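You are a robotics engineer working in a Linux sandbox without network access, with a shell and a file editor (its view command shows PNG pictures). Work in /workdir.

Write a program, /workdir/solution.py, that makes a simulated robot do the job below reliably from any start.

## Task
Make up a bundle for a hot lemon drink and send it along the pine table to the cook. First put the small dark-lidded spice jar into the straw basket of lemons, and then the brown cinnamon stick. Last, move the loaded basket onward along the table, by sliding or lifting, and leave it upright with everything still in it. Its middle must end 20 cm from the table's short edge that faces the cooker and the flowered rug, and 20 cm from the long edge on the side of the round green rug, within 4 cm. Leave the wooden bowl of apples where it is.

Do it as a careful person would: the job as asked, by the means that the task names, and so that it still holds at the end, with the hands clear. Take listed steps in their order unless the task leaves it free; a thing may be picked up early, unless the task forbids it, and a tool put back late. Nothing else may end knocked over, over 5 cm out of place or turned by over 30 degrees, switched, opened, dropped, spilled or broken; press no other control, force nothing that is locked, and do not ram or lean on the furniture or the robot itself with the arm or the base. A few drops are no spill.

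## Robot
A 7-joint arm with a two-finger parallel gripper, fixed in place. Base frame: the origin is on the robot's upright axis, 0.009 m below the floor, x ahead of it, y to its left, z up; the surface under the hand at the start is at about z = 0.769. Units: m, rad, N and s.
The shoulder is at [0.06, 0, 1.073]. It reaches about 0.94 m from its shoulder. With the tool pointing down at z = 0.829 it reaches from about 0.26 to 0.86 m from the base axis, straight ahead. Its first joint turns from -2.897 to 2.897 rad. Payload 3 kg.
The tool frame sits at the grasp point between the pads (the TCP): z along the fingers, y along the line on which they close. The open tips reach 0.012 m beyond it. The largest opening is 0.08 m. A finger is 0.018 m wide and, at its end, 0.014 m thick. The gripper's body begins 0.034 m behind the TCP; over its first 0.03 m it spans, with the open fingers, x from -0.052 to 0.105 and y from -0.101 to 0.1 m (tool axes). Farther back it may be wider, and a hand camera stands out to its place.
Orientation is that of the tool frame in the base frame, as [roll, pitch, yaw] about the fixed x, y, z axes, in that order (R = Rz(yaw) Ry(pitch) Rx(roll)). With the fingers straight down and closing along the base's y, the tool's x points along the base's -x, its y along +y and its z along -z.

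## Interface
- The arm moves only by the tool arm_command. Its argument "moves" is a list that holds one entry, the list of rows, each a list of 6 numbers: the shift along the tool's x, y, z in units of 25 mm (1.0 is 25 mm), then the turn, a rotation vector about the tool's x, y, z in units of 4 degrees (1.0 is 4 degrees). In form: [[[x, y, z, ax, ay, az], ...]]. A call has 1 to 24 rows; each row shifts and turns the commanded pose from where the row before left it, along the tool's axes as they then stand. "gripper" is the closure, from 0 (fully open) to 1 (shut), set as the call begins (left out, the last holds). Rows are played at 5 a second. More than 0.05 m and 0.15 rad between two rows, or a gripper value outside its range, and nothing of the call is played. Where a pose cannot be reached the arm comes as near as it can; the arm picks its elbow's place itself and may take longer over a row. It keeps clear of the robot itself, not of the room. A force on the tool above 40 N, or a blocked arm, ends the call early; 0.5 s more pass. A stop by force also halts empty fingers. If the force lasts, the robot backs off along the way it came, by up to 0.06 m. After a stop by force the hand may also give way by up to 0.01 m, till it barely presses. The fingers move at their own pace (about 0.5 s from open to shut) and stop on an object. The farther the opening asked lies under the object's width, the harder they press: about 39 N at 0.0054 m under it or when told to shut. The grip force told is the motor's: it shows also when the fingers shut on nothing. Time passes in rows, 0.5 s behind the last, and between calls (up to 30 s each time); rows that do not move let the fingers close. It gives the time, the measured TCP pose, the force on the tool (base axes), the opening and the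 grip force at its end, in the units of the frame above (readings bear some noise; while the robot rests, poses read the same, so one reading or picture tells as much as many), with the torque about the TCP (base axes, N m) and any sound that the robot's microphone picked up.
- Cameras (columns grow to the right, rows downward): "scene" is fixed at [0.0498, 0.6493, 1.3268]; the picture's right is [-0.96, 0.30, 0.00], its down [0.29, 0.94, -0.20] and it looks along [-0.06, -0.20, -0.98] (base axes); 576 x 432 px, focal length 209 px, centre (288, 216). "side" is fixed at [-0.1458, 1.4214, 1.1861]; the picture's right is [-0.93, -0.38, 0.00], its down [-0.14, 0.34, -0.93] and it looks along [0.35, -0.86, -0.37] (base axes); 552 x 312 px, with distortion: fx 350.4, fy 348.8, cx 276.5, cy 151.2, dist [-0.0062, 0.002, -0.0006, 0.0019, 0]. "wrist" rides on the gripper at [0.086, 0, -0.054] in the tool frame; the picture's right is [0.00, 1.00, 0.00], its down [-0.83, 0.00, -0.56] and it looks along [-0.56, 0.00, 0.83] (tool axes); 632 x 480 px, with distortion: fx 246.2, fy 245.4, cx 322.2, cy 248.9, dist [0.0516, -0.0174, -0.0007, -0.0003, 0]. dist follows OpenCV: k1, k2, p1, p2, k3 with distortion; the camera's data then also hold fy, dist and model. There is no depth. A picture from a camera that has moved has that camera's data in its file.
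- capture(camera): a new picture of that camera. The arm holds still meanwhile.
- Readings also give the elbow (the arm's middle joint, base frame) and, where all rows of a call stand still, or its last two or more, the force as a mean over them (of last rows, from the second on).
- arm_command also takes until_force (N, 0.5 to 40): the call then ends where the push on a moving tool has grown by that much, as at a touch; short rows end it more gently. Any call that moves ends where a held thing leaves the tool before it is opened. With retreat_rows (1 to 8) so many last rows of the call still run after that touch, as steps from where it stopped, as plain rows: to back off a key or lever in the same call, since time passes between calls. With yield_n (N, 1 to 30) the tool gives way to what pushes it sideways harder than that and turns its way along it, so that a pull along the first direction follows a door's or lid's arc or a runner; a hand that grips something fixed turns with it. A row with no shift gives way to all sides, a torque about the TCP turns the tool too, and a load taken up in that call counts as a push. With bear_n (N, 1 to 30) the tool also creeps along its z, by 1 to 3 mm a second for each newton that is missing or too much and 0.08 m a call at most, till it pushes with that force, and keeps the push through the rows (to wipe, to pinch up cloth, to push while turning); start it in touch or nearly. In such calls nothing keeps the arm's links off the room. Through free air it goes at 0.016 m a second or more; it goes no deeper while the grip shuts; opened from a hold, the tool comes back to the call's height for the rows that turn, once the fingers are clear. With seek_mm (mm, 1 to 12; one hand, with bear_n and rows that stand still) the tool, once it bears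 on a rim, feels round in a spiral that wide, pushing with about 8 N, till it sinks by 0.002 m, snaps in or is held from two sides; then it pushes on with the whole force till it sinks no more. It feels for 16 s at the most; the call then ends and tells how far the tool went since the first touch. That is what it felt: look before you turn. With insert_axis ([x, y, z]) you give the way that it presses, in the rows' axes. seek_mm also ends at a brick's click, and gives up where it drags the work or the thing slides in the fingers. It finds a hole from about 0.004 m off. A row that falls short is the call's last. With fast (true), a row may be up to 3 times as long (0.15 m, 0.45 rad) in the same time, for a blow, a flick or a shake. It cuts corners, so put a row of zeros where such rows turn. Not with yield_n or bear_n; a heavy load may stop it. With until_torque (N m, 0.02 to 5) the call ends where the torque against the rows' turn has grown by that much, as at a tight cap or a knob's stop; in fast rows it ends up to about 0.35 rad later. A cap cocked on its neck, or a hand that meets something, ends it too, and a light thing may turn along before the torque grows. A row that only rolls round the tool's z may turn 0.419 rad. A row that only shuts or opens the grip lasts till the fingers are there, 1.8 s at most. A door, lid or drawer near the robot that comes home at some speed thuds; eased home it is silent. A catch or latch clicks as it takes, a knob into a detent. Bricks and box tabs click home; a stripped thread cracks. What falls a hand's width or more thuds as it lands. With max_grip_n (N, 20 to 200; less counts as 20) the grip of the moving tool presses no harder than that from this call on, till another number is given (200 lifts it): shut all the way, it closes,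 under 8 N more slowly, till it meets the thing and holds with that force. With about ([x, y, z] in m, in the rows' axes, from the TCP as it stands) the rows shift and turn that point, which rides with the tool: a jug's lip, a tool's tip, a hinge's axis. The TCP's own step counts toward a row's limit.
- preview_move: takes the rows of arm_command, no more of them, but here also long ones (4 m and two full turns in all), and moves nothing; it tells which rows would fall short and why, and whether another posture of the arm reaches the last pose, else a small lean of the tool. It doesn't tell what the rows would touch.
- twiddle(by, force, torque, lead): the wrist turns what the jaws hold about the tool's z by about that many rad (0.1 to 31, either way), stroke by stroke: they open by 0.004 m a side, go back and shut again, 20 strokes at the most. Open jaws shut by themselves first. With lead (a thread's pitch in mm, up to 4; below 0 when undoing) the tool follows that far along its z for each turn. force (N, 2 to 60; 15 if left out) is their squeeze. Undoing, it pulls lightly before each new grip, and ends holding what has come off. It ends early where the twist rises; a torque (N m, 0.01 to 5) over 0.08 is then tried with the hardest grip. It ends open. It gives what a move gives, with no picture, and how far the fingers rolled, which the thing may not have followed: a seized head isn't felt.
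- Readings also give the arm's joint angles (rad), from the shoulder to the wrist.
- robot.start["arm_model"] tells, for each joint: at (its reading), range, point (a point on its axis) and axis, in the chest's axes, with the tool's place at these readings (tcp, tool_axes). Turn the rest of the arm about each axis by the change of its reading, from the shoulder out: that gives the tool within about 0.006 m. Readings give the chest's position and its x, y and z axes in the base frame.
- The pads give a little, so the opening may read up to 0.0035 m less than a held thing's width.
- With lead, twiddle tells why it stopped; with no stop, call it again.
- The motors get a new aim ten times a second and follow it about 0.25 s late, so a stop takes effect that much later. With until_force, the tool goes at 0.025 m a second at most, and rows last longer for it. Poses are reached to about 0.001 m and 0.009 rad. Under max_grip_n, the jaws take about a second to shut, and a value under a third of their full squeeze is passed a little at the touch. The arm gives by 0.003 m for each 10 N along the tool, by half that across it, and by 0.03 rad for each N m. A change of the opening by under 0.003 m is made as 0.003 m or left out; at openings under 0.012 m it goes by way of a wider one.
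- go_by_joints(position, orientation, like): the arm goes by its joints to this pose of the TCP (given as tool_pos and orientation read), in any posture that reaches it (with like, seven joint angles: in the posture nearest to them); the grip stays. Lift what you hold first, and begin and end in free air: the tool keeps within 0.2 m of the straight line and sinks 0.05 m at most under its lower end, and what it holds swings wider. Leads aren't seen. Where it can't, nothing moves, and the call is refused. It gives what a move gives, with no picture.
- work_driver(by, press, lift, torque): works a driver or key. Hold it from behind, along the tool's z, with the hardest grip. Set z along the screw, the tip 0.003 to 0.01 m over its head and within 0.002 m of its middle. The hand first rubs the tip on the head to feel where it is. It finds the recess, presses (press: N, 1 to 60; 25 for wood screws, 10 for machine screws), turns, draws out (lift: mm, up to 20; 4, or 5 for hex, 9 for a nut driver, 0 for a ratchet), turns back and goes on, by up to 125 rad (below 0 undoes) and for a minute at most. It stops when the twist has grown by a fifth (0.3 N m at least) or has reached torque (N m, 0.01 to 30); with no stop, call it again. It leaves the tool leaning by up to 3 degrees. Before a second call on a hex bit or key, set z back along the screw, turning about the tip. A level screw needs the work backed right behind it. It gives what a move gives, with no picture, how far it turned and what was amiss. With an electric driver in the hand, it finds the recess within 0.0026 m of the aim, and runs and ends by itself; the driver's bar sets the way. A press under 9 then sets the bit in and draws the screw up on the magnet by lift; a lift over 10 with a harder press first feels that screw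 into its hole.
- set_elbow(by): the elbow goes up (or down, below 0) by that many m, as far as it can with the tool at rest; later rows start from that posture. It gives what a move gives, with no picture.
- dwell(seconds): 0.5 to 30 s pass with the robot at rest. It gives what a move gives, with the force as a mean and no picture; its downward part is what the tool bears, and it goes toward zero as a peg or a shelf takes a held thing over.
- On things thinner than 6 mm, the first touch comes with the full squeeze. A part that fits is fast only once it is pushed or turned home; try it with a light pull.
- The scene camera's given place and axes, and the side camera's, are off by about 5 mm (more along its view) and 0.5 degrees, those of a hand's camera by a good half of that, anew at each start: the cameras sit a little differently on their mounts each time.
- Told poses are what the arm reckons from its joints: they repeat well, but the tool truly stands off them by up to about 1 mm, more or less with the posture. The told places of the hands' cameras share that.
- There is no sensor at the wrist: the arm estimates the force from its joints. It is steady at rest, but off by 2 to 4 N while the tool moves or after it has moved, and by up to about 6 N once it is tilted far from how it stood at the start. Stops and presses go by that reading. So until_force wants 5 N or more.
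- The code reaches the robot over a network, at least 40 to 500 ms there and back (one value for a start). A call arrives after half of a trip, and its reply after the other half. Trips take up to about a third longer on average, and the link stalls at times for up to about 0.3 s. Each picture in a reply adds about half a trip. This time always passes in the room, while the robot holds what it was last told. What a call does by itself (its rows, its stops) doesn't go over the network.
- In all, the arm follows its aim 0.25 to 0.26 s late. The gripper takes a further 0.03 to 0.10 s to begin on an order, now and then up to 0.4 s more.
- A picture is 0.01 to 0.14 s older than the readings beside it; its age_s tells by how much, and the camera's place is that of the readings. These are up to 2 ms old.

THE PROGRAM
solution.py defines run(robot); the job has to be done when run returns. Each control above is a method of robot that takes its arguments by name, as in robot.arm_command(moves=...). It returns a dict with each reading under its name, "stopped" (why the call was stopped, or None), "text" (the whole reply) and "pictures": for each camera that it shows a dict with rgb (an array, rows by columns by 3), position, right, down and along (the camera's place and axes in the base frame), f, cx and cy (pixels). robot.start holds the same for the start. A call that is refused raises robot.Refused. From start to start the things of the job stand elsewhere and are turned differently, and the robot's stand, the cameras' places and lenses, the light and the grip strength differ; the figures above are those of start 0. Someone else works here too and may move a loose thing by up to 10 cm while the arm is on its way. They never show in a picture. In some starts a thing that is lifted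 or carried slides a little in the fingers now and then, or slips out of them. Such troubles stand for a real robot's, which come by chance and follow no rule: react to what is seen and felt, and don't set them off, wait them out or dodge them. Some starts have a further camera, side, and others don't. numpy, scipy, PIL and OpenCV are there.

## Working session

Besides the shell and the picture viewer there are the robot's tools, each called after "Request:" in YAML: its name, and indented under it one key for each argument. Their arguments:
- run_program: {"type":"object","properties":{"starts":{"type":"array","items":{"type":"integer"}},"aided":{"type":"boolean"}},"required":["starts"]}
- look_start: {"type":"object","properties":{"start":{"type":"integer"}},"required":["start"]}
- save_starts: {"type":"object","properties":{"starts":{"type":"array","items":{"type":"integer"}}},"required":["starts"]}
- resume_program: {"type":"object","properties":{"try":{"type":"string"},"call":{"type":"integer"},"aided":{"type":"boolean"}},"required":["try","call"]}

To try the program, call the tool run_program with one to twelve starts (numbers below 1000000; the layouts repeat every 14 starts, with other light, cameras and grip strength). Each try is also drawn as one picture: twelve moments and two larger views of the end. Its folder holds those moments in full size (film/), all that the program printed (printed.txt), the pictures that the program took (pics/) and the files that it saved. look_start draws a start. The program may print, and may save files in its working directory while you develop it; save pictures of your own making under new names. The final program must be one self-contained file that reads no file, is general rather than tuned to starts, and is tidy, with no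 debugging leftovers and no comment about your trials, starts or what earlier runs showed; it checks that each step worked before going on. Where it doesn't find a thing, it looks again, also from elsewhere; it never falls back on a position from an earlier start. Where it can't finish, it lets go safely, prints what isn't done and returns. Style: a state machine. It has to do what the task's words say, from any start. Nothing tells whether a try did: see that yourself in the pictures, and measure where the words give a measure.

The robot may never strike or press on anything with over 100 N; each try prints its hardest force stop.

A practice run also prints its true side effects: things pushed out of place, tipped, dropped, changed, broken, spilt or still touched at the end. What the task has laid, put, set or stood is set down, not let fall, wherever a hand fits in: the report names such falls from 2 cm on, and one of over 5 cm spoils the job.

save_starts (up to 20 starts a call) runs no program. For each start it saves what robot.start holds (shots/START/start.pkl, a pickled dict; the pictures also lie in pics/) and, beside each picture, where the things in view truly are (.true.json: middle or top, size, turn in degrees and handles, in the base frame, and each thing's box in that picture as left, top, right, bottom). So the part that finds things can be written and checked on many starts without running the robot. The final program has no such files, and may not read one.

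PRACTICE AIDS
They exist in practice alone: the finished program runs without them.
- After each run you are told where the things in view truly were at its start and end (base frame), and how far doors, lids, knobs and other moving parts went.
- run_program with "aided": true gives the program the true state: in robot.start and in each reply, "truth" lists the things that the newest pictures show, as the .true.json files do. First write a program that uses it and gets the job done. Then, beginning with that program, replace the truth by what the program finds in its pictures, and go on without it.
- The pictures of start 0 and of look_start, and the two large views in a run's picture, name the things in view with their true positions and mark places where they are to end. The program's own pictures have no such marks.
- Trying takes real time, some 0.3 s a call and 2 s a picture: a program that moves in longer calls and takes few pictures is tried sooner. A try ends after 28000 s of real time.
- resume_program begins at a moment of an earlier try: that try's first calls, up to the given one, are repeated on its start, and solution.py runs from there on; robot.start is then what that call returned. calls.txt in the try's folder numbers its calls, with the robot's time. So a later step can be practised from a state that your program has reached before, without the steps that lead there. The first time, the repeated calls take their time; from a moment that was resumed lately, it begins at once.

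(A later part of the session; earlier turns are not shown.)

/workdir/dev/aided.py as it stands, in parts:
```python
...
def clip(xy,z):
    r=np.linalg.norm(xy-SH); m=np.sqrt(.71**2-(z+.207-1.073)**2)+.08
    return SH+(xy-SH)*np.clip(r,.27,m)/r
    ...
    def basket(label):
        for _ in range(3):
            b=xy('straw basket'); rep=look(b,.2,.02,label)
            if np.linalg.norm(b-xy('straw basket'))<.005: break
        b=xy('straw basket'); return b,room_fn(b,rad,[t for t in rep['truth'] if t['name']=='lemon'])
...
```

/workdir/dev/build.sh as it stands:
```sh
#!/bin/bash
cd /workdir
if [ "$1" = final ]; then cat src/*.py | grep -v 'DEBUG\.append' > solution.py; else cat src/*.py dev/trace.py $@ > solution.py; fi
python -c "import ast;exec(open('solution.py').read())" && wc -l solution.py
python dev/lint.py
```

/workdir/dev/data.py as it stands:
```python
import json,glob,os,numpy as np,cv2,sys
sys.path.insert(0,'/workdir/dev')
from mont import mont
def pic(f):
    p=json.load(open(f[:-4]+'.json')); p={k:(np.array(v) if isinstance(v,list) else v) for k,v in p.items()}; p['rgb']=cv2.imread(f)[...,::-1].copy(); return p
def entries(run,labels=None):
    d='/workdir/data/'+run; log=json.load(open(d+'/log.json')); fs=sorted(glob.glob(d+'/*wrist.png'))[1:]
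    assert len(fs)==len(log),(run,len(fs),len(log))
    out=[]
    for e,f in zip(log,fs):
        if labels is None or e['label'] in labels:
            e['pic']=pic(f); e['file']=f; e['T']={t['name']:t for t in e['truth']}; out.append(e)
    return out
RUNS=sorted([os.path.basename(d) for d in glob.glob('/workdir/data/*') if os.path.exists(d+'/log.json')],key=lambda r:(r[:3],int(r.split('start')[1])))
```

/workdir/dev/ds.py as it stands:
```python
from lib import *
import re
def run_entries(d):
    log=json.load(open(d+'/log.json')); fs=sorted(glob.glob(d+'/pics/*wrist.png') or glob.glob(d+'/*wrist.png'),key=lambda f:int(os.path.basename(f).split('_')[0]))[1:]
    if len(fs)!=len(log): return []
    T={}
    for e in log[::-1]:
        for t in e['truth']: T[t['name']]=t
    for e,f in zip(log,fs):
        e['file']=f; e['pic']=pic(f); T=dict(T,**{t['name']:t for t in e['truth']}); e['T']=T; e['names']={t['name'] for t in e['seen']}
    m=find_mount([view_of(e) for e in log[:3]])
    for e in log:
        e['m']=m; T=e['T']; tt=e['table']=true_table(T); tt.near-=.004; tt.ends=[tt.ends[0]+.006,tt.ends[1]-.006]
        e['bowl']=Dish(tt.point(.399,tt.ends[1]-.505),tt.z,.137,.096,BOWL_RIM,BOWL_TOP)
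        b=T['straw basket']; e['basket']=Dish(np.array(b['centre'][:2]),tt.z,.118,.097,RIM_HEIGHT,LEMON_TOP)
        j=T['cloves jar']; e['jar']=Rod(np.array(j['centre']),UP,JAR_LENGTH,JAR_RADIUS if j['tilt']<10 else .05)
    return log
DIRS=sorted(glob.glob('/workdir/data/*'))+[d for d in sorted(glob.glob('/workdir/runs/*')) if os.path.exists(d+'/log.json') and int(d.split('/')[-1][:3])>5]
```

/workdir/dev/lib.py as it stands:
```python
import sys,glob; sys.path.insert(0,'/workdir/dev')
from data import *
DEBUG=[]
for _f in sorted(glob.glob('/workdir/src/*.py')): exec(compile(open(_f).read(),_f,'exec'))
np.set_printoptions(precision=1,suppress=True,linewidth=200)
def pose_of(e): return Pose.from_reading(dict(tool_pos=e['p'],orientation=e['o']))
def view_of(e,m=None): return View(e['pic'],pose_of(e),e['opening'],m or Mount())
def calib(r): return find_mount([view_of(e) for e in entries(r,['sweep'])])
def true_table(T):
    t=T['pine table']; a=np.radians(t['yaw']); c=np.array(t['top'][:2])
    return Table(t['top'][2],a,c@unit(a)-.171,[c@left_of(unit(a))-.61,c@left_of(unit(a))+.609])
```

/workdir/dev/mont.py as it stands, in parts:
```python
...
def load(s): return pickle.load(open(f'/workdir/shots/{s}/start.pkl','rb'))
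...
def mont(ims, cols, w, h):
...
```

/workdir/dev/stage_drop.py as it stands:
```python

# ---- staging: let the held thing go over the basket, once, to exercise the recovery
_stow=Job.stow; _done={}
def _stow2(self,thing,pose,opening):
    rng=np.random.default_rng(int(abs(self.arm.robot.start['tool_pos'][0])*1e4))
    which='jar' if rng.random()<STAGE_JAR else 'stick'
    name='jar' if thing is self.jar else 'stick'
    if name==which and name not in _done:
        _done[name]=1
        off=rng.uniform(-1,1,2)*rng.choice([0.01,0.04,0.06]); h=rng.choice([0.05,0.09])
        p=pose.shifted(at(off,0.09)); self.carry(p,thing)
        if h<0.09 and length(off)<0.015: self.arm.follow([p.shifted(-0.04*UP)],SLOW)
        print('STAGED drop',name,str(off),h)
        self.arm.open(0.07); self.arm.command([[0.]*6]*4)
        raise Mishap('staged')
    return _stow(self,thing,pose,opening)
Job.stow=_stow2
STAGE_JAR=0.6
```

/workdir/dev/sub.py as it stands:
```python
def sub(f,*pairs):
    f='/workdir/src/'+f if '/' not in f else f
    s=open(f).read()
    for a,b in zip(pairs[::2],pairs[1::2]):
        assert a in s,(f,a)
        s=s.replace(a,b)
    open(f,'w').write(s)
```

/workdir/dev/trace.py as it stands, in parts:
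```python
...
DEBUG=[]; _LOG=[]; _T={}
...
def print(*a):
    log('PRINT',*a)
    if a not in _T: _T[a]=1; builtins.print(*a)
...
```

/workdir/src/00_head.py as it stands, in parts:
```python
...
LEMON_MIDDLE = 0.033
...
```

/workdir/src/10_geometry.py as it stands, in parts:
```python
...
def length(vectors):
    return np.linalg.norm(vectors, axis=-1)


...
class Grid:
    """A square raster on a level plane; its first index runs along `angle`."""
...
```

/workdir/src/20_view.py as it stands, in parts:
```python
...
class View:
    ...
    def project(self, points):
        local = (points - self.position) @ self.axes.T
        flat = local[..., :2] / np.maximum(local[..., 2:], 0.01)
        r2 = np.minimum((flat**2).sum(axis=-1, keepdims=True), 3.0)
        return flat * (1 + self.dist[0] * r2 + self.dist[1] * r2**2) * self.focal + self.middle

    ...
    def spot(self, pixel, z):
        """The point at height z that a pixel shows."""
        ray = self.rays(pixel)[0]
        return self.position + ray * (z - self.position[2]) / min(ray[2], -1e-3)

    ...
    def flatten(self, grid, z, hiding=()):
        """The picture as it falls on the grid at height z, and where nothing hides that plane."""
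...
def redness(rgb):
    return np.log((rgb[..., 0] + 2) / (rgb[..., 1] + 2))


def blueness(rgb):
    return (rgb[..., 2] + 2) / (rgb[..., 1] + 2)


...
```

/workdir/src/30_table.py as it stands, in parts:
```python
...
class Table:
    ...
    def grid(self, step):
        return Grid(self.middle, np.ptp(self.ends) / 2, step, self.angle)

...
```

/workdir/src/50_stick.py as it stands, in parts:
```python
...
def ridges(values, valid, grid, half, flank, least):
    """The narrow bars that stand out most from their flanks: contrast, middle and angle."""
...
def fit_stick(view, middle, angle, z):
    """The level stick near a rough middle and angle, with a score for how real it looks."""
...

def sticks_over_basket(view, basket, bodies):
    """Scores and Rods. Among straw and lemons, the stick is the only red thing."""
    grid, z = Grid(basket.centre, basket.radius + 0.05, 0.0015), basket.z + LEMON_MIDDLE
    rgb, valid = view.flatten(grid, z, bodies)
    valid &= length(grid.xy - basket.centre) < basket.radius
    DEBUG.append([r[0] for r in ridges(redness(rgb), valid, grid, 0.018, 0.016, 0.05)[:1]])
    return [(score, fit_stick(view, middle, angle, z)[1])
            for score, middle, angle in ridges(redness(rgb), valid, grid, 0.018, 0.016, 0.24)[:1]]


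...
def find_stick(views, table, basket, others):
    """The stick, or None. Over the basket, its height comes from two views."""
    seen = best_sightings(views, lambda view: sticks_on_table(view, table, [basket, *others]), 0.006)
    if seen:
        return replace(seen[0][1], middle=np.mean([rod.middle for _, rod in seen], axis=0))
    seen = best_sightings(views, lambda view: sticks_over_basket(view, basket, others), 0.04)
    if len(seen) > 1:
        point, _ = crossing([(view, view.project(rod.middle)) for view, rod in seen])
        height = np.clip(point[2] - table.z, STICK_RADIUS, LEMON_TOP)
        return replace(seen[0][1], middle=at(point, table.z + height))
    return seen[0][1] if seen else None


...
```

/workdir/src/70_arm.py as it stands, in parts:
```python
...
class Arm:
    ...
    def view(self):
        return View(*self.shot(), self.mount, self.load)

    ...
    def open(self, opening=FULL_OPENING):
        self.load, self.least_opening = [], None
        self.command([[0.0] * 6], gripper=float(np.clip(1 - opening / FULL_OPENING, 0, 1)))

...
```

```bash
cd /workdir/dev && cat > ts6.py <<'E'
from ds import *
import pickle
R=[]
for d in DIRS:
    if int(d.split('/')[-1][:3] if 'runs' in d else 0)<13: continue
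    try: E=run_entries(d)
    except Exception as x: continue
    for i,e in enumerate(E):
        b=e['basket']; tt=e['table']; p=np.array(e['p'])
        if abs(p[2]-tt.z-.2)>.01 or length(p[:2]-b.centre)>.1 or e['opening']<.07: continue
        s=e['T']['cinnamon quill']; inb=length(np.array(s['centre'][:2])-b.centre)<.1
        v=view_of(e,e['m']); grid, z = Grid(b.centre, b.radius + 0.05, 0.0015), b.z + LEMON_MIDDLE
        rgb, valid = v.flatten(grid, z, [e['bowl'],e['jar']] if e['jar'].radius<.03 else [e['bowl']]); valid &= length(grid.xy - b.centre) < b.radius
        r=ridges(redness(rgb), valid, grid, 0.018, 0.016, 0.02)[:1]
        if r: R.append((inb,r[0][0],length(r[0][1]-s['centre'][:2]),length(r[0][1]-b.centre),e['file']))
pickle.dump(R,open('/tmp/ts6.pkl','wb'))
np.set_printoptions(precision=3)
for k in(0,1):
    a=np.sort([r[1] for r in R if r[0]==k]); print(k,len(a),a[:25] if k else a[-25:],np.median(a))
for r in sorted([r for r in R if not r[0]],key=lambda r:-r[1])[:5]: print(r)
for r in sorted([r for r in R if r[0] and '019_start126' not in r[4]],key=lambda r:r[1])[:8]: print(r)
E
python ts6.py
```

```text
0 379 [0.179 0.18  0.18  0.181 0.182 0.182 0.182 0.183 0.183 0.184 0.184 0.184 0.192 0.196 0.206 0.212 0.215 0.233 0.236 0.237 0.246 0.25  0.25  0.254 0.288] 0.13816343
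1 212 [0.098 0.142 0.153 0.153 0.156 0.159 0.163 0.164 0.165 0.171 0.181 0.221 0.243 0.261 0.274 0.28  0.282 0.286 0.291 0.291 0.292 0.293 0.293 0.293 0.303] 0.35836256
(np.False_, np.float32(0.28801543), np.float64(0.38833136623249986), np.float64(0.059943723608064235), '/workdir/runs/013_start35/pics/056_wrist.png')
(np.False_, np.float32(0.25367454), np.float64(0.3866115621654375), np.float64(0.06534906273237587), '/workdir/runs/013_start35/pics/102_wrist.png')
(np.False_, np.float32(0.25044826), np.float64(0.45469577741606526), np.float64(0.056224994441973944), '/workdir/runs/013_start35/pics/042_wrist.png')
(np.False_, np.float32(0.2503873), np.float64(0.3839817704006271), np.float64(0.062425956140054445), '/workdir/runs/013_start35/pics/100_wrist.png')
(np.False_, np.float32(0.24593283), np.float64(0.39161524485137184), np.float64(0.05973692325521961), '/workdir/runs/013_start35/pics/058_wrist.png')
(np.True_, np.float32(0.0976048), np.float64(0.07985298992523698), np.float64(0.06451743950281968), '/workdir/runs/018_start118/pics/137_wrist.png')
(np.True_, np.float32(0.14210443), np.float64(0.06972087205421344), np.float64(0.07029224708315991), '/workdir/runs/014_start102/pics/136_wrist.png')
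(np.True_, np.float32(0.24347565), np.float64(0.011180339887498959), np.float64(0.06841052550594828), '/workdir/runs/014_start102/pics/162_wrist.png')
(np.True_, np.float32(0.26134977), np.float64(0.014807092894960848), np.float64(0.06560678318588711), '/workdir/runs/013_start26/pics/162_wrist.png')
(np.True_, np.float32(0.27403435), np.float64(0.015508062419270892), np.float64(0.0653490627323759), '/workdir/runs/013_start26/pics/192_wrist.png')
(np.True_, np.float32(0.28042403), np.float64(0.030516389039334207), np.float64(0.03514612354157994), '/workdir/runs/019_start124/pics/198_wrist.png')
(np.True_, np.float32(0.28161955), np.float64(0.004272001872658782), np.float64(0.05451834553615874), '/workdir/runs/013_start26/pics/164_wrist.png')
(np.True_, np.float32(0.28621203), np.float64(0.030516389039334207), np.float64(0.03514612354157994), '/workdir/runs/019_start124/pics/192_wrist.png')
```

```bash
cd /workdir/dev && cat > ts7.py <<'E'
from ds import *
import pickle
from mont import mont
R=[]
for d in DIRS:
    if int(d.split('/')[-1][:3] if 'runs' in d else 0)<10: continue
    try: E=run_entries(d)
    except Exception as x: continue
    n=Counter()
    for i,e in enumerate(E):
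        b=e['basket']; tt=e['table']; p=np.array(e['p'])
        if abs(p[2]-tt.z-.2)>.01 or length(p[:2]-b.centre)>.1 or e['opening']<.07: continue
        s=e['T']['cinnamon quill']; inb=length(np.array(s['centre'][:2])-b.centre)<.1
        n[inb]+=1
        if n[inb]>6: continue
        v=view_of(e,e['m']); grid, z = Grid(b.centre, b.radius + 0.05, 0.0015), b.z + LEMON_MIDDLE
        rgb, valid = v.flatten(grid, z, [e['bowl'],e['jar']] if e['jar'].radius<.03 else [e['bowl']]); valid &= length(grid.xy - b.centre) < b.radius
        R.append((inb,rgb,valid,b.centre,v.spot(v.project(np.array(s['centre'])),z)[:2],e['file']))
pickle.dump(R,open('/tmp/ts7.pkl','wb')); print(len(R))
ims=[]
for k in ['013_start35/pics/056','013_start26/pics/162','018_start118/pics/137','014_start102/pics/136']:
    r=[r for r in R if k in r[5]][0]; rgb=r[1][30:-30,30:-30]
    g=lambda x,a,b:np.dstack([np.clip((x-a)/(b-a)*255,0,255)]*3).astype(np.uint8)
    ims+=[(k,(np.clip(rgb*1.3,0,255)*(0.5+0.5*r[2][30:-30,30:-30,None])).astype(np.uint8)),('',g(redness(rgb),0,.8)),('',g(blueness(rgb),0,1))]
cv2.imwrite('/tmp/a.png',mont(ims,6,260,260)[...,::-1])
E
python ts7.py
```

```text
582
```

View /tmp/a.png

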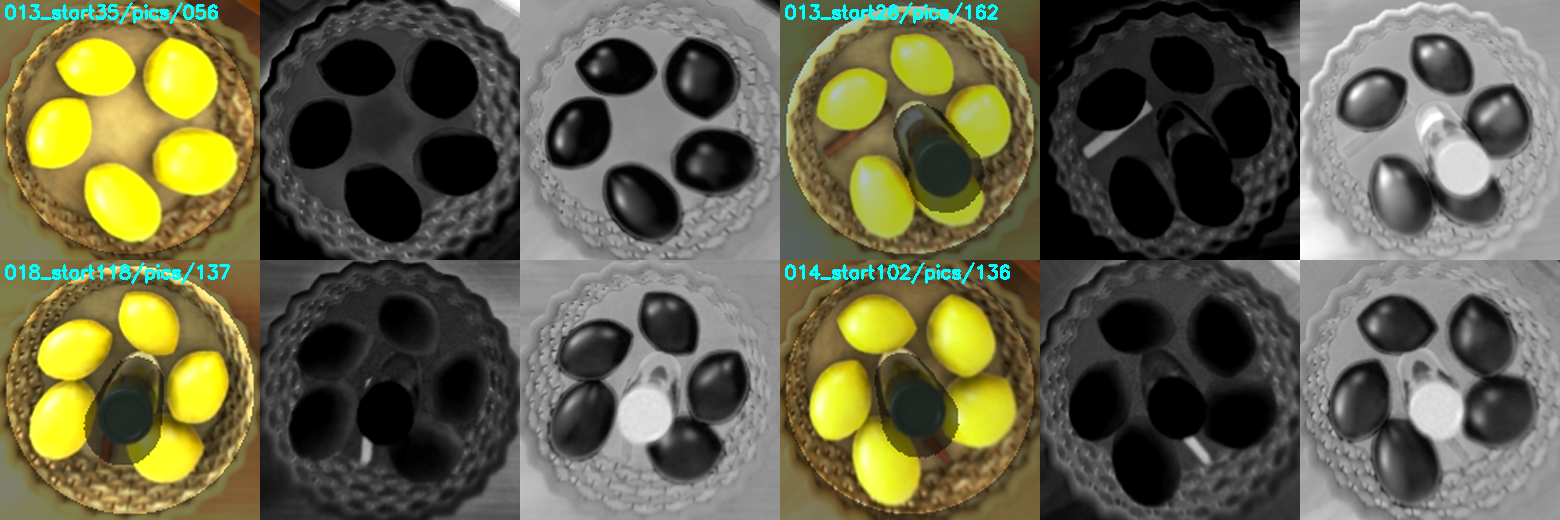

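```bash
cd /workdir/dev && sed -i "s/\[e\['bowl'\],e\['jar'\]\] if e\['jar'\].radius<.03 else \[e\['bowl'\]\]/[e['bowl']]/" ts7.py && python ts7.py && cat > ts8.py <<'E'
from lib import *
import pickle
R=pickle.load(open('/tmp/ts7.pkl','rb')); np.set_printoptions(precision=3)
for pc,half in((70,.018),(70,.013)):
    S=[]
    for inb,rgb,valid,c,s,f in R:
        grid=Grid(c,.168,.0015); red=redness(rgb); red=np.maximum(red,np.percentile(red[valid],pc))
        r=ridges(red,valid,grid,half,.016,.005)[:1]
        S.append((inb,r[0][0] if r else 0,length(r[0][1]-s) if r else 1,f))
    print(pc,half)
    for k in(0,1):
        a=np.sort([r[1] for r in S if r[0]==k]); print(k,len(a),a[:25] if k else a[-15:],np.median(a))
    print([(r[3][14:-10],round(float(r[1]),2),round(r[2],2)) for r in sorted([r for r in S if r[0]],key=lambda r:r[1])[:12]])
    print([(r[3][14:-10],round(float(r[1]),2)) for r in sorted([r for r in S if not r[0]],key=lambda r:-r[1])[:4]])
E
python ts8.py
```

```text
582
70 0.018
0 336 [0.071 0.073 0.073 0.073 0.073 0.073 0.074 0.076 0.077 0.077 0.077 0.081 0.082 0.089 0.094] 0.046978902
1 246 [0.139 0.151 0.164 0.169 0.173 0.174 0.182 0.222 0.241 0.244 0.255 0.26  0.263 0.267 0.269 0.272 0.273 0.275 0.276 0.277 0.278 0.278 0.283 0.284 0.286] 0.3363821
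[('019_start126/pics/177', 0.14, np.float64(0.03)), ('012_start4/pics/157', 0.15, np.float64(0.04)), ('019_start126/pics/209', 0.16, np.float64(0.02)), ('019_start126/pics/211', 0.17, np.float64(0.03)), ('019_start126/pics/173', 0.17, np.float64(0.02)), ('019_start126/pics/207', 0.17, np.float64(0.02)), ('018_start118/pics/137', 0.18, np.float64(0.02)), ('019_start126/pics/175', 0.22, np.float64(0.02)), ('014_start102/pics/136', 0.24, np.float64(0.02)), ('014_start102/pics/162', 0.24, np.float64(0.02)), ('012_start1/pics/142', 0.26, np.float64(0.02)), ('012_start1/pics/144', 0.26, np.float64(0.02))]
[('019_start121/pics/087', 0.09), ('018_start101/pics/072', 0.09), ('014_start101/pics/071', 0.08), ('018_start101/pics/057', 0.08)]
70 0.013
0 336 [0.075 0.075 0.076 0.076 0.077 0.077 0.078 0.078 0.079 0.082 0.083 0.084 0.089 0.101 0.109] 0.05410333
1 246 [0.197 0.207 0.223 0.228 0.231 0.237 0.244 0.27  0.272 0.274 0.274 0.279 0.282 0.284 0.284 0.284 0.284 0.284 0.288 0.288 0.289 0.29  0.29  0.291 0.291] 0.34358364
[('019_start126/pics/177', 0.2, np.float64(0.03)), ('012_start4/pics/157', 0.21, np.float64(0.03)), ('019_start126/pics/209', 0.22, np.float64(0.02)), ('019_start126/pics/173', 0.23, np.float64(0.02)), ('019_start126/pics/211', 0.23, np.float64(0.02)), ('019_start126/pics/207', 0.24, np.float64(0.02)), ('018_start118/pics/137', 0.24, np.float64(0.03)), ('012_start1/pics/144', 0.27, np.float64(0.02)), ('012_start1/pics/142', 0.27, np.float64(0.02)), ('019_start124/pics/198', 0.27, np.float64(0.02)), ('019_start126/pics/175', 0.27, np.float64(0.02)), ('012_start1/pics/170', 0.28, np.float64(0.02))]
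[('019_start121/pics/087', 0.11), ('012_start9/pics/053', 0.1), ('018_start101/pics/072', 0.09), ('018_start101/pics/057', 0.08)]
```

```bash
cd /workdir/dev && python - <<'E'
from sub import sub
sub('50_stick.py','''def sticks_over_basket(view, basket, bodies):
    """Scores and Rods. Among straw and lemons, the stick is the only red thing."""
    grid, z = Grid(basket.centre, basket.radius + 0.05, 0.0015), basket.z + LEMON_MIDDLE
    rgb, valid = view.flatten(grid, z, bodies)
    valid &= length(grid.xy - basket.centre) < basket.radius
    DEBUG.append([r[0] for r in ridges(redness(rgb), valid, grid, 0.018, 0.016, 0.05)[:1]])
    return [(score, fit_stick(view, middle, angle, z)[1])
            for score, middle, angle in ridges(redness(rgb), valid, grid, 0.018, 0.016, 0.24)[:1]]
''','''def sticks_over_basket(view, basket):
    """Scores and Rods. In the basket, the stick is the only thing that is redder than straw."""
    grid, z = Grid(basket.centre, basket.radius + 0.05, 0.0015), basket.z + LEMON_MIDDLE
    rgb, valid = view.flatten(grid, z)
    valid &= length(grid.xy - basket.centre) < basket.radius
    if valid.mean() < 0.2:
        return []
    red = np.maximum(redness(rgb), np.percentile(redness(rgb[valid]), 70))
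    DEBUG.append([r[0] for r in ridges(red, valid, grid, 0.013, 0.016, 0.02)[:1]])
    return [(score, fit_stick(view, middle, angle, z)[1])
            for score, middle, angle in ridges(red, valid, grid, 0.013, 0.016, 0.16)[:1]]
''','sticks_over_basket(view, basket, others), 0.04','sticks_over_basket(view, basket), 0.04')
E
sed -i 's/STAGE_JAR=0.6/STAGE_JAR=0.0/; s/rng.choice(\[0.01,0.04,0.06\])/rng.choice([0.03,0.05,0.08])/' stage_drop.py; cd .. && dev/build.sh dev/stage_drop.py
```

```text
1712 solution.py
undefined set() set()
unused set()
```

Request:
run_program:
  starts: [128,129,130,131,132,133,134,135]
  aided: true

```text
start 128: the program ran to its end; ended at 272 s after 159 calls; force stops 0; side effects: none; picture: runs/020_start128/film.png
truly, at the start (base frame, m): cloves jar middle [0.419, 0.454, 0.809], turned -102.0 degrees; straw basket middle [0.576, 0.577, 0.792], turned 49.0 degrees; cinnamon quill middle [0.369, 0.324, 0.772], turned -15.0 degrees; pine table top [0.278, 0.489, 0.766], turned 49.0 degrees
truly, at the end (base frame, m): cloves jar middle [0.01, 0.778, 0.813], turned -104.0 degrees; straw basket middle [0.001, 0.773, 0.792], turned 50.0 degrees; cinnamon quill middle [-0.021, 0.726, 0.777], turned 5.0 degrees; pine table top [0.278, 0.489, 0.766], turned 49.0 degrees; lemon middle [-0.06, 0.75, 0.796], turned -113.0 degrees; lemon middle [-0.048, 0.815, 0.798], turned -163.0 degrees; lemon middle [0.026, 0.714, 0.797], turned -6.0 degrees; lemon middle [0.025, 0.836, 0.797], turned 125.0 degrees; lemon middle [0.068, 0.773, 0.799], turned 52.0 degrees; red apple middle [0.302, 0.717, 0.833], turned -171.0 degrees; teak fruit bowl middle [0.352, 0.725, 0.81], turned 49.0 degrees; red apple middle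 [0.37, 0.771, 0.833], turned 69.0 degrees
STAGED drop stick [-0.0052 -0.0227] 0.09
STOW_STICK: staged.
The jar and the stick are in the basket, which stands 0.9 cm from the cook's place.

start 129: the program ran to its end; ended at 254 s after 163 calls; force stops 0; side effects: none; picture: runs/020_start129/film.png
truly, at the start (base frame, m): cloves jar middle [0.58, 0.233, 0.799], turned 17.0 degrees; straw basket middle [0.566, 0.552, 0.781], turned 47.0 degrees; cinnamon quill middle [0.135, 0.405, 0.762], turned 146.0 degrees; pine table top [0.265, 0.472, 0.756], turned 47.0 degrees; red apple middle [0.296, 0.699, 0.823], turned -173.0 degrees; red apple middle [0.383, 0.672, 0.825], turned -43.0 degrees; teak fruit bowl middle [0.347, 0.706, 0.8], turned 47.0 degrees; red apple middle [0.366, 0.752, 0.823], turned 67.0 degrees; lemon middle [0.511, 0.519, 0.786], turned -94.0 degrees
truly, at the end (base frame, m): cloves jar middle [-0.015, 0.778, 0.803], turned 38.0 degrees; straw basket middle [-0.012, 0.77, 0.781], turned 45.0 degrees; cinnamon quill middle [0.019, 0.728, 0.766], turned -128.0 degrees; pine table top [0.265, 0.472, 0.756], turned 47.0 degrees; lemon middle [-0.067, 0.74, 0.786], turned -97.0 degrees; lemon middle [-0.014, 0.705, 0.787], turned -57.0 degrees; lemon middle [-0.059, 0.814, 0.787], turned -168.0 degrees; lemon middle [0.053, 0.772, 0.788], turned 61.0 degrees; lemon middle [0.015, 0.828, 0.786], turned 119.0 degrees; red apple middle [0.296, 0.699, 0.823], turned -173.0 degrees; teak fruit bowl middle [0.347, 0.706, 0.8], turned 47.0 degrees; red apple middle [0.366, 0.752, 0.823], turned 67.0 degrees
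STOW_STICK: the thing slipped out of the fingers.
The jar and the stick are in the basket, which stands 0.8 cm from the cook's place.

start 130: the program ran to its end; ended at 250 s after 181 calls; force stops 0; side effects: none; picture: runs/020_start130/film.png
truly, at the start (base frame, m): cloves jar middle [0.205, 0.317, 0.798], turned 121.0 degrees; straw basket middle [0.573, 0.487, 0.782], turned 44.0 degrees; cinnamon quill middle [0.241, 0.371, 0.762], turned -114.0 degrees; pine table top [0.268, 0.425, 0.756], turned 44.0 degrees; lemon middle [0.512, 0.455, 0.787], turned -97.0 degrees; lemon middle [0.585, 0.421, 0.788], turned -25.0 degrees; lemon middle [0.524, 0.533, 0.789], turned -169.0 degrees; red apple middle [0.397, 0.617, 0.824], turned -46.0 degrees; lemon middle [0.641, 0.477, 0.79], turned 47.0 degrees; lemon middle [0.602, 0.547, 0.788], turned 119.0 degrees; red apple middle [0.312, 0.65, 0.822], turned -176.0 degrees
truly, at the end (base frame, m): cloves jar middle [-0.001, 0.732, 0.803], turned 80.0 degrees; straw basket middle [0.005, 0.729, 0.782], turned 45.0 degrees; cinnamon quill middle [0.015, 0.696, 0.767], turned 69.0 degrees; pine table top [0.268, 0.425, 0.756], turned 44.0 degrees; lemon middle [-0.058, 0.699, 0.787], turned -96.0 degrees; lemon middle [0.005, 0.662, 0.788], turned -43.0 degrees; lemon middle [-0.047, 0.777, 0.789], turned -168.0 degrees; lemon middle [0.071, 0.724, 0.79], turned 51.0 degrees; lemon middle [0.031, 0.793, 0.788], turned 120.0 degrees; red apple middle [0.312, 0.65, 0.822], turned -176.0 degrees; teak fruit bowl middle [0.362, 0.653, 0.8], turned 44.0 degrees; red apple middle [0.384, 0.698, 0.822], turned 64.0 degrees
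STAGED drop stick [-0.0364 -0.0122] 0.09
STOW_STICK: staged.
SLIDE_BASKET: the fingers don't get down over the rim.
The jar and the stick are in the basket, which stands 0.3 cm from the cook's place.

start 131: the program ran to its end; ended at 224 s after 163 calls; force stops 0; side effects: none; picture: runs/020_start131/film.png
truly, at the start (base frame, m): cloves jar middle [0.616, -0.104, 0.795], turned -22.0 degrees; straw basket middle [0.814, 0.094, 0.779], turned 7.0 degrees; cinnamon quill middle [0.555, 0.291, 0.759], turned 100.0 degrees; pine table top [0.533, 0.23, 0.752], turned 7.0 degrees
truly, at the end (base frame, m): cloves jar middle [0.517, 0.623, 0.8], turned -21.0 degrees; straw basket middle [0.508, 0.626, 0.779], turned 8.0 degrees; cinnamon quill middle [0.458, 0.628, 0.763], turned 20.0 degrees; pine table top [0.533, 0.23, 0.752], turned 7.0 degrees; lemon middle [0.442, 0.663, 0.784], turned -167.0 degrees; lemon middle [0.498, 0.695, 0.786], turned 155.0 degrees; lemon middle [0.482, 0.564, 0.785], turned -53.0 degrees; lemon middle [0.557, 0.578, 0.787], turned 11.0 degrees; lemon middle [0.568, 0.658, 0.785], turned 83.0 degrees; red apple middle [0.704, 0.382, 0.819], turned 147.0 degrees; teak fruit bowl middle [0.747, 0.354, 0.796], turned 7.0 degrees; red apple middle [0.791, 0.377, 0.819], turned 27.0 degrees
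STAGED drop stick [-0.0607 -0.0064] 0.05
STOW_STICK: staged.
The jar and the stick are in the basket, which stands 0.2 cm from the cook's place.

start 132: the program ran to its end; ended at 205 s after 150 calls; force stops 0; side effects: none; picture: runs/020_start132/film.png
truly, at the start (base frame, m): cloves jar middle [0.45, -0.196, 0.811], turned 50.0 degrees; straw basket middle [0.727, -0.003, 0.794], turned -1.0 degrees; cinnamon quill middle [0.461, 0.016, 0.775], turned 130.0 degrees; pine table top [0.467, 0.167, 0.768], turned -1.0 degrees
truly, at the end (base frame, m): cloves jar middle [0.503, 0.57, 0.816], turned 74.0 degrees; straw basket middle [0.496, 0.574, 0.794], turned 0.0 degrees; cinnamon quill middle [0.442, 0.58, 0.779], turned -78.0 degrees; pine table top [0.467, 0.167, 0.768], turned -1.0 degrees; lemon middle [0.439, 0.617, 0.799], turned -178.0 degrees; lemon middle [0.461, 0.522, 0.8], turned -69.0 degrees; lemon middle [0.495, 0.64, 0.8], turned 148.0 degrees; lemon middle [0.536, 0.525, 0.801], turned 3.0 degrees; lemon middle [0.556, 0.598, 0.799], turned 75.0 degrees; red apple middle [0.656, 0.296, 0.835], turned 139.0 degrees; teak fruit bowl middle [0.695, 0.263, 0.813], turned -1.0 degrees; red apple middle [0.742, 0.28, 0.835], turned 19.0 degrees
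STOW_JAR: the thing slipped out of the fingers.
STAGED drop stick [-0.0019 -0.0294] 0.09
STOW_STICK: staged.
The jar and the stick are in the basket, which stands 0.5 cm from the cook's place.

start 133: the program ran to its end; ended at 231 s after 161 calls; force stops 0; side effects: none; picture: runs/020_start133/film.png
truly, at the start (base frame, m): cloves jar middle [0.549, 0.289, 0.799], turned -146.0 degrees; straw basket middle [0.57, 0.535, 0.783], turned 45.0 degrees; cinnamon quill middle [0.163, 0.583, 0.762], turned 120.0 degrees; pine table top [0.266, 0.47, 0.756], turned 45.0 degrees
truly, at the end (base frame, m): cloves jar middle [-0.009, 0.784, 0.804], turned -131.0 degrees; straw basket middle [0.003, 0.781, 0.783], turned 45.0 degrees; cinnamon quill middle [0.044, 0.742, 0.767], turned -142.0 degrees; pine table top [0.266, 0.47, 0.756], turned 45.0 degrees; lemon middle [-0.058, 0.754, 0.788], turned -98.0 degrees; lemon middle [0.002, 0.714, 0.789], turned -45.0 degrees; lemon middle [-0.046, 0.831, 0.789], turned -171.0 degrees; lemon middle [0.071, 0.781, 0.791], turned 64.0 degrees; lemon middle [0.032, 0.844, 0.788], turned 117.0 degrees; red apple middle [0.308, 0.695, 0.823], turned -175.0 degrees; teak fruit bowl middle [0.358, 0.699, 0.8], turned 45.0 degrees; red apple middle [0.38, 0.744, 0.823], turned 65.0 degrees
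STOW_STICK: the thing slipped out of the fingers.
The jar and the stick are in the basket, which stands 0.7 cm from the cook's place.

start 134: the program ran to its end; ended at 226 s after 164 calls; force stops 0; side effects: none; picture: runs/020_start134/film.png
truly, at the start (base frame, m): cloves jar middle [0.351, -0.285, 0.802], turned -174.0 degrees; straw basket middle [0.462, -0.58, 0.784], turned -45.0 degrees; cinnamon quill middle [0.206, -0.243, 0.766], turned -36.0 degrees; pine table top [0.397, -0.276, 0.76], turned -45.0 degrees; lemon middle [0.432, -0.524, 0.789], turned 174.0 degrees; red apple middle [0.591, -0.402, 0.828], turned -135.0 degrees; lemon middle [0.401, -0.592, 0.79], turned -114.0 degrees; lemon middle [0.505, -0.534, 0.79], turned 102.0 degrees; red apple middle [0.622, -0.317, 0.826], turned 95.0 degrees; teak fruit bowl middle [0.626, -0.367, 0.804], turned -45.0 degrees; lemon middle [0.454, -0.643, 0.792], turned -42.0 degrees; lemon middle [0.519, -0.606, 0.79], turned 30.0 degrees; red apple middle [0.671, -0.388, 0.826], turned -25.0 degrees
truly, at the end (base frame, m): cloves jar middle [0.696, -0.008, 0.807], turned -177.0 degrees; straw basket middle [0.691, -0.003, 0.784], turned -38.0 degrees; cinnamon quill middle [0.705, 0.003, 0.855], turned -102.0 degrees; pine table top [0.397, -0.276, 0.76], turned -45.0 degrees; lemon middle [0.674, 0.066, 0.789], turned 137.0 degrees; lemon middle [0.729, 0.05, 0.79], turned 110.0 degrees; lemon middle [0.633, -0.021, 0.79], turned -107.0 degrees; lemon middle [0.752, -0.02, 0.79], turned 37.0 degrees; lemon middle [0.692, -0.065, 0.792], turned -35.0 degrees; red apple middle [0.622, -0.317, 0.826], turned 95.0 degrees; teak fruit bowl middle [0.626, -0.367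, 0.804], turned -45.0 degrees; red apple middle [0.671, -0.388, 0.826], turned -25.0 degrees
STAGED drop stick [ 0.0431 -0.0347] 0.05
STOW_STICK: staged.
STAND_JAR_UP: the hand can't get at the thing.
TAKE_STICK: the hand can't get at the thing.
The jar and the stick are in the basket, which stands 1.3 cm from the cook's place.

start 135: the program ran to its end; ended at 228 s after 134 calls; force stops 0; side effects: none; picture: runs/020_start135/film.png
truly, at the start (base frame, m): cloves jar middle [0.495, 0.041, 0.809], turned -53.0 degrees; straw basket middle [0.724, -0.013, 0.793], turned 3.0 degrees; cinnamon quill middle [0.38, 0.343, 0.773], turned -81.0 degrees; pine table top [0.455, 0.144, 0.766], turned 3.0 degrees; red apple middle [0.637, 0.283, 0.833], turned 143.0 degrees
truly, at the end (base frame, m): cloves jar middle [0.448, 0.559, 0.814], turned -54.0 degrees; straw basket middle [0.456, 0.546, 0.793], turned 7.0 degrees; cinnamon quill middle [0.451, 0.515, 0.777], turned 52.0 degrees; pine table top [0.455, 0.144, 0.766], turned 3.0 degrees; lemon middle [0.388, 0.558, 0.798], turned -134.0 degrees; lemon middle [0.445, 0.614, 0.799], turned 155.0 degrees; lemon middle [0.419, 0.491, 0.799], turned -76.0 degrees; lemon middle [0.515, 0.579, 0.798], turned 82.0 degrees; lemon middle [0.51, 0.506, 0.801], turned 28.0 degrees; red apple middle [0.637, 0.283, 0.833], turned 143.0 degrees; teak fruit bowl middle [0.677, 0.252, 0.81], turned 3.0 degrees; red apple middle [0.723, 0.271, 0.833], turned 23.0 degrees
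STAGED drop stick [-0.0227  0.0491] 0.05
STOW_STICK: staged.
The jar and the stick are in the basket, which stands 0.8 cm from the cook's place.
```

```bash
cd /workdir && python dev/sum.py 020; grep -v "^      #.*Pose" runs/020_start134/out.txt | cut -c1-200 | sed -n '/STAGED/,$p' | grep -v PIC| head -50;  cut -c1-220 runs/020_start130/out.txt | sed -n '/STATE SLIDE/,$p' | head -42
```

```text
020_start128 SG.R.jJ>.kK>!.kB.B.B. dz [-1.0, -1.5] goal(-1,-7) basket(4,-14) turn 1 bowl(0,0) clov foot 5 t0 cinn foot 2 t46 down ['0.0003']
020_start129 SG.R.R.jJ>.kK>!.kK>.B. dz [-1.0, -1.5] goal(-8,-8) basket(0,-3) turn -2 bowl(0,0) clov foot 5 t0 cinn foot 5 t0 down ['-0.0015', '0.0009']
020_start130 SG.R.R.jJjJ>.kK>!.B!.B!.B. dz [-3.0, -2.5] goal(-5,-5) basket(-7,-8) turn 1 bowl(0,0) clov foot 4 t0 cinn foot 4 t180 down ['0.0002']
020_start131 SG.R.R.jJjJ>.kK>!.kKkB. dz [3.0, -1.0] goal(-5,-15) basket(-6,-13) turn 1 bowl(0,0) clov foot 5 t0 cinn foot 5 t90 down ['0.0007']
020_start132 SG.R.R.jJ>!.jJ>.kK>!.B. dz [-1.0, -1.0] goal(-5,-4) basket(-7,-2) turn 1 bowl(0,0) clov foot 5 t0 cinn foot 5 t90 down ['0.0009']
020_start133 SG.R.R.jJ>.kK>!.kK>.B. dz [-1.0, -1.0] goal(-1,-6) basket(5,-3) turn 0 bowl(0,0) clov foot 5 t0 cinn foot 5 t0 down ['-0.0008', '0.0025']
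020_start134 SG.R.R.jJ>.kK>!.jU!.jU!.kK!.kB. dz [-1.0, -2.5] goal(-2,-8) basket(-14,-8) turn 7 bowl(0,0) clov foot 4 t0 cinn foot 89 t0 down ['-0.001']
020_start135 SG.R.R.jJ>.kK>!.B. dz [-1.0, -1.5] goal(3,-7) basket(-7,-8) turn 4 bowl(0,0) clov foot 5 t0 cinn foot 2 t46 down ['-0.0002']
PRINT STAGED drop stick [ 0.0431 -0.0347] 0.05
PRINT STOW_STICK: staged.
STATE RECOVER 146.3
STATE TAKE_STOCK 147.7
    find_jar Rod([ 0.4725 -0.5639  0.8325] h-113 t69 L0.085)  0.3s
    find_basket Dish([ 0.4588 -0.5826] r0.116) [0.804] 0.2s
    find_jar Rod([ 0.4725 -0.5639  0.8325] h-113 t69 L0.085)  0.3s
STATE FIND_JAR 151.7
    find_jar Rod([ 0.4706 -0.5702  0.824 ] h-113 t52 L0.085)  0.4s
STATE STAND_JAR_UP 155.1
    reachable [None, None]  0.0s
    reachable [None, None]  0.0s
PRINT STAND_JAR_UP: the hand can't get at the thing.
STATE RECOVER 155.1
STATE TAKE_STOCK 157.2
    find_jar Rod([ 0.4722 -0.5641  0.833 ] h-113 t69 L0.085)  0.3s
    find_basket Dish([ 0.4588 -0.5826] r0.116) [0.8141] 0.2s
    find_jar Rod([ 0.4722 -0.5641  0.833 ] h-113 t69 L0.085)  0.3s
STATE FIND_JAR 159.6
    find_jar Rod([ 0.4711 -0.5703  0.8231] h-113 t52 L0.085)  0.3s
STATE STAND_JAR_UP 163.0
    reachable [None, None]  0.0s
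    reachable [None, None]  0.0s
PRINT STAND_JAR_UP: the hand can't get at the thing.
STATE RECOVER 163.0
STATE TAKE_STOCK 165.0
    find_jar Rod([ 0.4721 -0.5641  0.8331] h-113 t69 L0.085)  0.3s
    find_basket Dish([ 0.4588 -0.5826] r0.116) [0.8156] 0.2s
    find_jar Rod([ 0.4721 -0.5641  0.8331] h-113 t69 L0.085)  0.3s
    find_stick Rod([ 0.4862 -0.5802  0.8205] h155 t90 L0.088) [[], [], [0.3564], [0.3599]] 0.4s
STATE FIND_STICK 168.3
    find_stick Rod([ 0.49   -0.5848  0.8205] h160 t90 L0.089) [[], [], [0.3589], [0.3554]] 0.4s
STATE TAKE_STICK 172.2
    reachable [None, None]  0.0s
    reachable [None, None]  0.0s
PRINT TAKE_STICK: the hand can't get at the thing.
STATE RECOVER 172.2
STATE TAKE_STOCK 175.1
    find_jar Rod([ 0.4709 -0.57    0.8221] h-113 t52 L0.085)  0.3s
    find_basket Dish([ 0.4588 -0.5826] r0.116) [0.8125] 0.2s
    find_jar Rod([ 0.4709 -0.57    0.8221] h-113 t52 L0.085)  0.4s
    find_stick Rod([ 0.4895 -0.5825  0.8205] h158 t90 L0.086) [[], [], [0.356], [0.3615]] 0.4s
STATE FIND_STICK 177.6
    find_stick Rod([ 0.4629 -0.6078  0.7905] h158 t90 L0.073) [[], [], [0.3559], [0.3565]] 0.4s
STATE SLIDE_BASKET 181.4
    find_bowl Dish([ 0.6246 -0.3685] r0.140) [0.6756] 0.1s
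    reaches True  0.0s
    find_basket Dish([ 0.4602 -0.5829] r0.115) [0.3907] 0.2s
STATE TAKE_STOCK 220.5
    find_jar Rod([0.7142 0.0111 0.8446] h-135 t86 L0.085)  0.4s
STATE SLIDE_BASKET 159.6
      #120 6  Pose([0.4038 0.5909 1.1131] y65 tw-40 l0) F [0.0, -0.2, -0.4] q [-0.6  1.4  0.3  1.4] o 0.08 0.0  
      #121 PIC 39 [('clov', [0.57, 0.488, 0.803], 80.0, 0), ('stra', [0.573, 0.487, 0.782], 44.0, 0), ('cinn', [0.585, 0.452, 0.767], 68.0, 180)]
      #122 4  Pose([0.2874 0.6453 1.1139] y65 tw-51 l0) F [0.1, 0.8, 0.5] q [-0.5  1.4  0.2  1.4] o 0.08 0.1  
      #123 PIC 40 [('clov', [0.57, 0.488, 0.803], 80.0, 0), ('stra', [0.573, 0.487, 0.782], 44.0, 0), ('cinn', [0.585, 0.452, 0.767], 68.0, 180)]
    find_bowl Dish([0.3622 0.6513] r0.140) [0.7014] 0.1s
    reaches True  0.0s
      #125 1 {'gripper': 0.65} Pose([0.2875 0.6453 1.1139] y65 tw-51 l0) F [0.0, 0.7, 0.5] q [-0.5  1.4  0.2  1.4] o 0.0299 0.1  
      #126 15  Pose([0.677  0.3878 0.856 ] y45 tw-32 l18) F [0.1, -1.5, 0.3] q [-0.5  1.3  0.8  1.2] o 0.027 0.0  
      #127 PIC 41 [('clov', [0.57, 0.488, 0.803], 80.0, 0), ('stra', [0.573, 0.487, 0.782], 44.0, 0), ('cinn', [0.585, 0.452, 0.767], 68.0, 180)]
    find_basket Dish([0.5754 0.4912] r0.127) [0.3528] 0.2s
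      #128 13 {'until_force': 7} Pose([0.6671 0.3957 0.816 ] y45 tw-33 l18) F [-0.2, -1.4, 2.5] q [-0.5  1.3  0.8  1.1] o 0.027 0.1 stopped in row 11: the force on the tool changed by as much as was asked; the commanded 
      #129 1  Pose([0.6678 0.3948 0.8194] y45 tw-33 l18) F [0.2, -1.3, 0.5] q [-0.5  1.3  0.8  1.1] o 0.027 0.0  
      #130 12 {'until_force': 7} Pose([0.6669 0.3958 0.8161] y45 tw-33 l18) F [0.7, -0.9, 1.1] q [-0.4  1.3  0.8  1.1] o 0.027 0.2 stopped in row 6: the force on the tool changed by as much as was asked; the commanded po
PRINT SLIDE_BASKET: the fingers don't get down over the rim.
STATE RECOVER 176.9
      #131 4  Pose([0.6778 0.3845 0.8629] y45 tw-32 l18) F [-0.7, -1.5, -0.4] q [-0.5  1.3  0.7  1.2] o 0.027 0.0  
STATE TAKE_STOCK 178.2
      #132 3  Pose([0.6772 0.385  0.9142] y45 tw-32 l18) F [0.9, -1.4, -0.4] q [-0.5  1.3  0.7  1.3] o 0.027 0.1  
      #133 1 {'gripper': 0.0} Pose([0.6773 0.3848 0.914 ] y45 tw-32 l18) F [0.7, -1.5, -0.4] q [-0.5  1.3  0.7  1.3] o 0.08 0.0  
      #134 3  Pose([0.5867 0.446  0.9535] y44 tw-42 l0) F [0.0, -0.4, 1.1] q [-0.6  1.6  0.4  1.1] o 0.08 0.0  
      #135 PIC 42 [('clov', [0.57, 0.488, 0.803], 80.0, 0), ('stra', [0.573, 0.487, 0.782], 44.0, 0), ('cinn', [0.585, 0.452, 0.767], 68.0, 180)]
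      #136 2  Pose([0.536  0.4977 0.9533] y43 tw-48 l0) F [-0.4, -0.6, 0.3] q [-0.7  1.6  0.4  1.1] o 0.08 0.1  
      #137 PIC 43 [('clov', [0.57, 0.488, 0.803], 80.0, 0), ('stra', [0.573, 0.487, 0.782], 44.0, 0), ('cinn', [0.585, 0.452, 0.767], 68.0, 180)]
    find_jar Rod([0.5687 0.486  0.8043] h0 t0 L0.085)  0.0s
    find_basket Dish([0.5761 0.4854] r0.127) [0.6992] 0.2s
    find_jar Rod([0.5687 0.486  0.8043] h0 t0 L0.085)  0.0s
    find_stick Rod([0.6598 0.4608 0.7595] h158 t90 L0.073) [[], [], [0.214], [0.2604]] 0.4s
STATE SLIDE_BASKET 183.2
      #138 6  Pose([0.4057 0.5905 1.1133] y65 tw-39 l0) F [0.1, -0.8, 0.4] q [-0.6  1.4  0.3  1.4] o 0.08 0.1  
      #139 PIC 44 [('clov', [0.57, 0.488, 0.803], 80.0, 0), ('stra', [0.573, 0.487, 0.782], 44.0, 0), ('cinn', [0.585, 0.452, 0.767], 68.0, 180)]
      #140 4  Pose([0.2876 0.6466 1.113 ] y65 tw-51 l0) F [0.5, -1.4, 0.2] q [-0.5  1.4  0.2  1.4] o 0.08 0.0  
      #141 PIC 45 [('clov', [0.57, 0.488, 0.803], 80.0, 0), ('stra', [0.573, 0.487, 0.782], 44.0, 0), ('cinn', [0.585, 0.452, 0.767], 68.0, 180)]
    find_bowl Dish([0.3618 0.6516] r0.140) [0.6955] 0.1s
    reaches True  0.0s
      #143 1 {'gripper': 0.65} Pose([0.2881 0.6468 1.1131] y65 tw-51 l0) F [0.6, -1.4, 0.2] q [-0.5  1.4  0.2  1.4] o 0.0275 0.1  
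      #144 15  Pose([0.6753 0.385  0.8565] y45 tw-32 l18) F [-0.8, -0.7, 0.2] q [-0.5  1.3  0.8  1.2] o 0.0275 0.0  
      #145 PIC 46 [('clov', [0.57, 0.488, 0.803], 80.0, 0), ('stra', [0.573, 0.487, 0.782], 44.0, 0), ('cinn', [0.585, 0.452, 0.767], 68.0, 180)]
    find_basket Dish([0.5774 0.4772] r0.114) [0.366] 0.2s
      #146 13 {'until_force': 7} Pose([0.6661 0.3957 0.8163] y45 tw-33 l18) F [-0.3, -0.5, 2.2] q [-0.5  1.3  0.8  1.2] o 0.0278 0.6 stopped in row 11: the force on the tool changed by as much as was asked; the commanded
      #147 1  Pose([0.6671 0.395  0.82  ] y45 tw-33 l18) F [-0.7, -0.6, 0.9] q [-0.5  1.3  0.8  1.2] o 0.0275 0.1  
      #148 12 {'until_force': 7} Pose([0.6661 0.3957 0.8162] y45 tw-33 l18) F [-0.9, -1.0, 2.0] q [-0.5  1.3  0.8  1.1] o 0.0275 0.0 stopped in row 6: the force on the tool changed by as much as was asked; the commanded 
```

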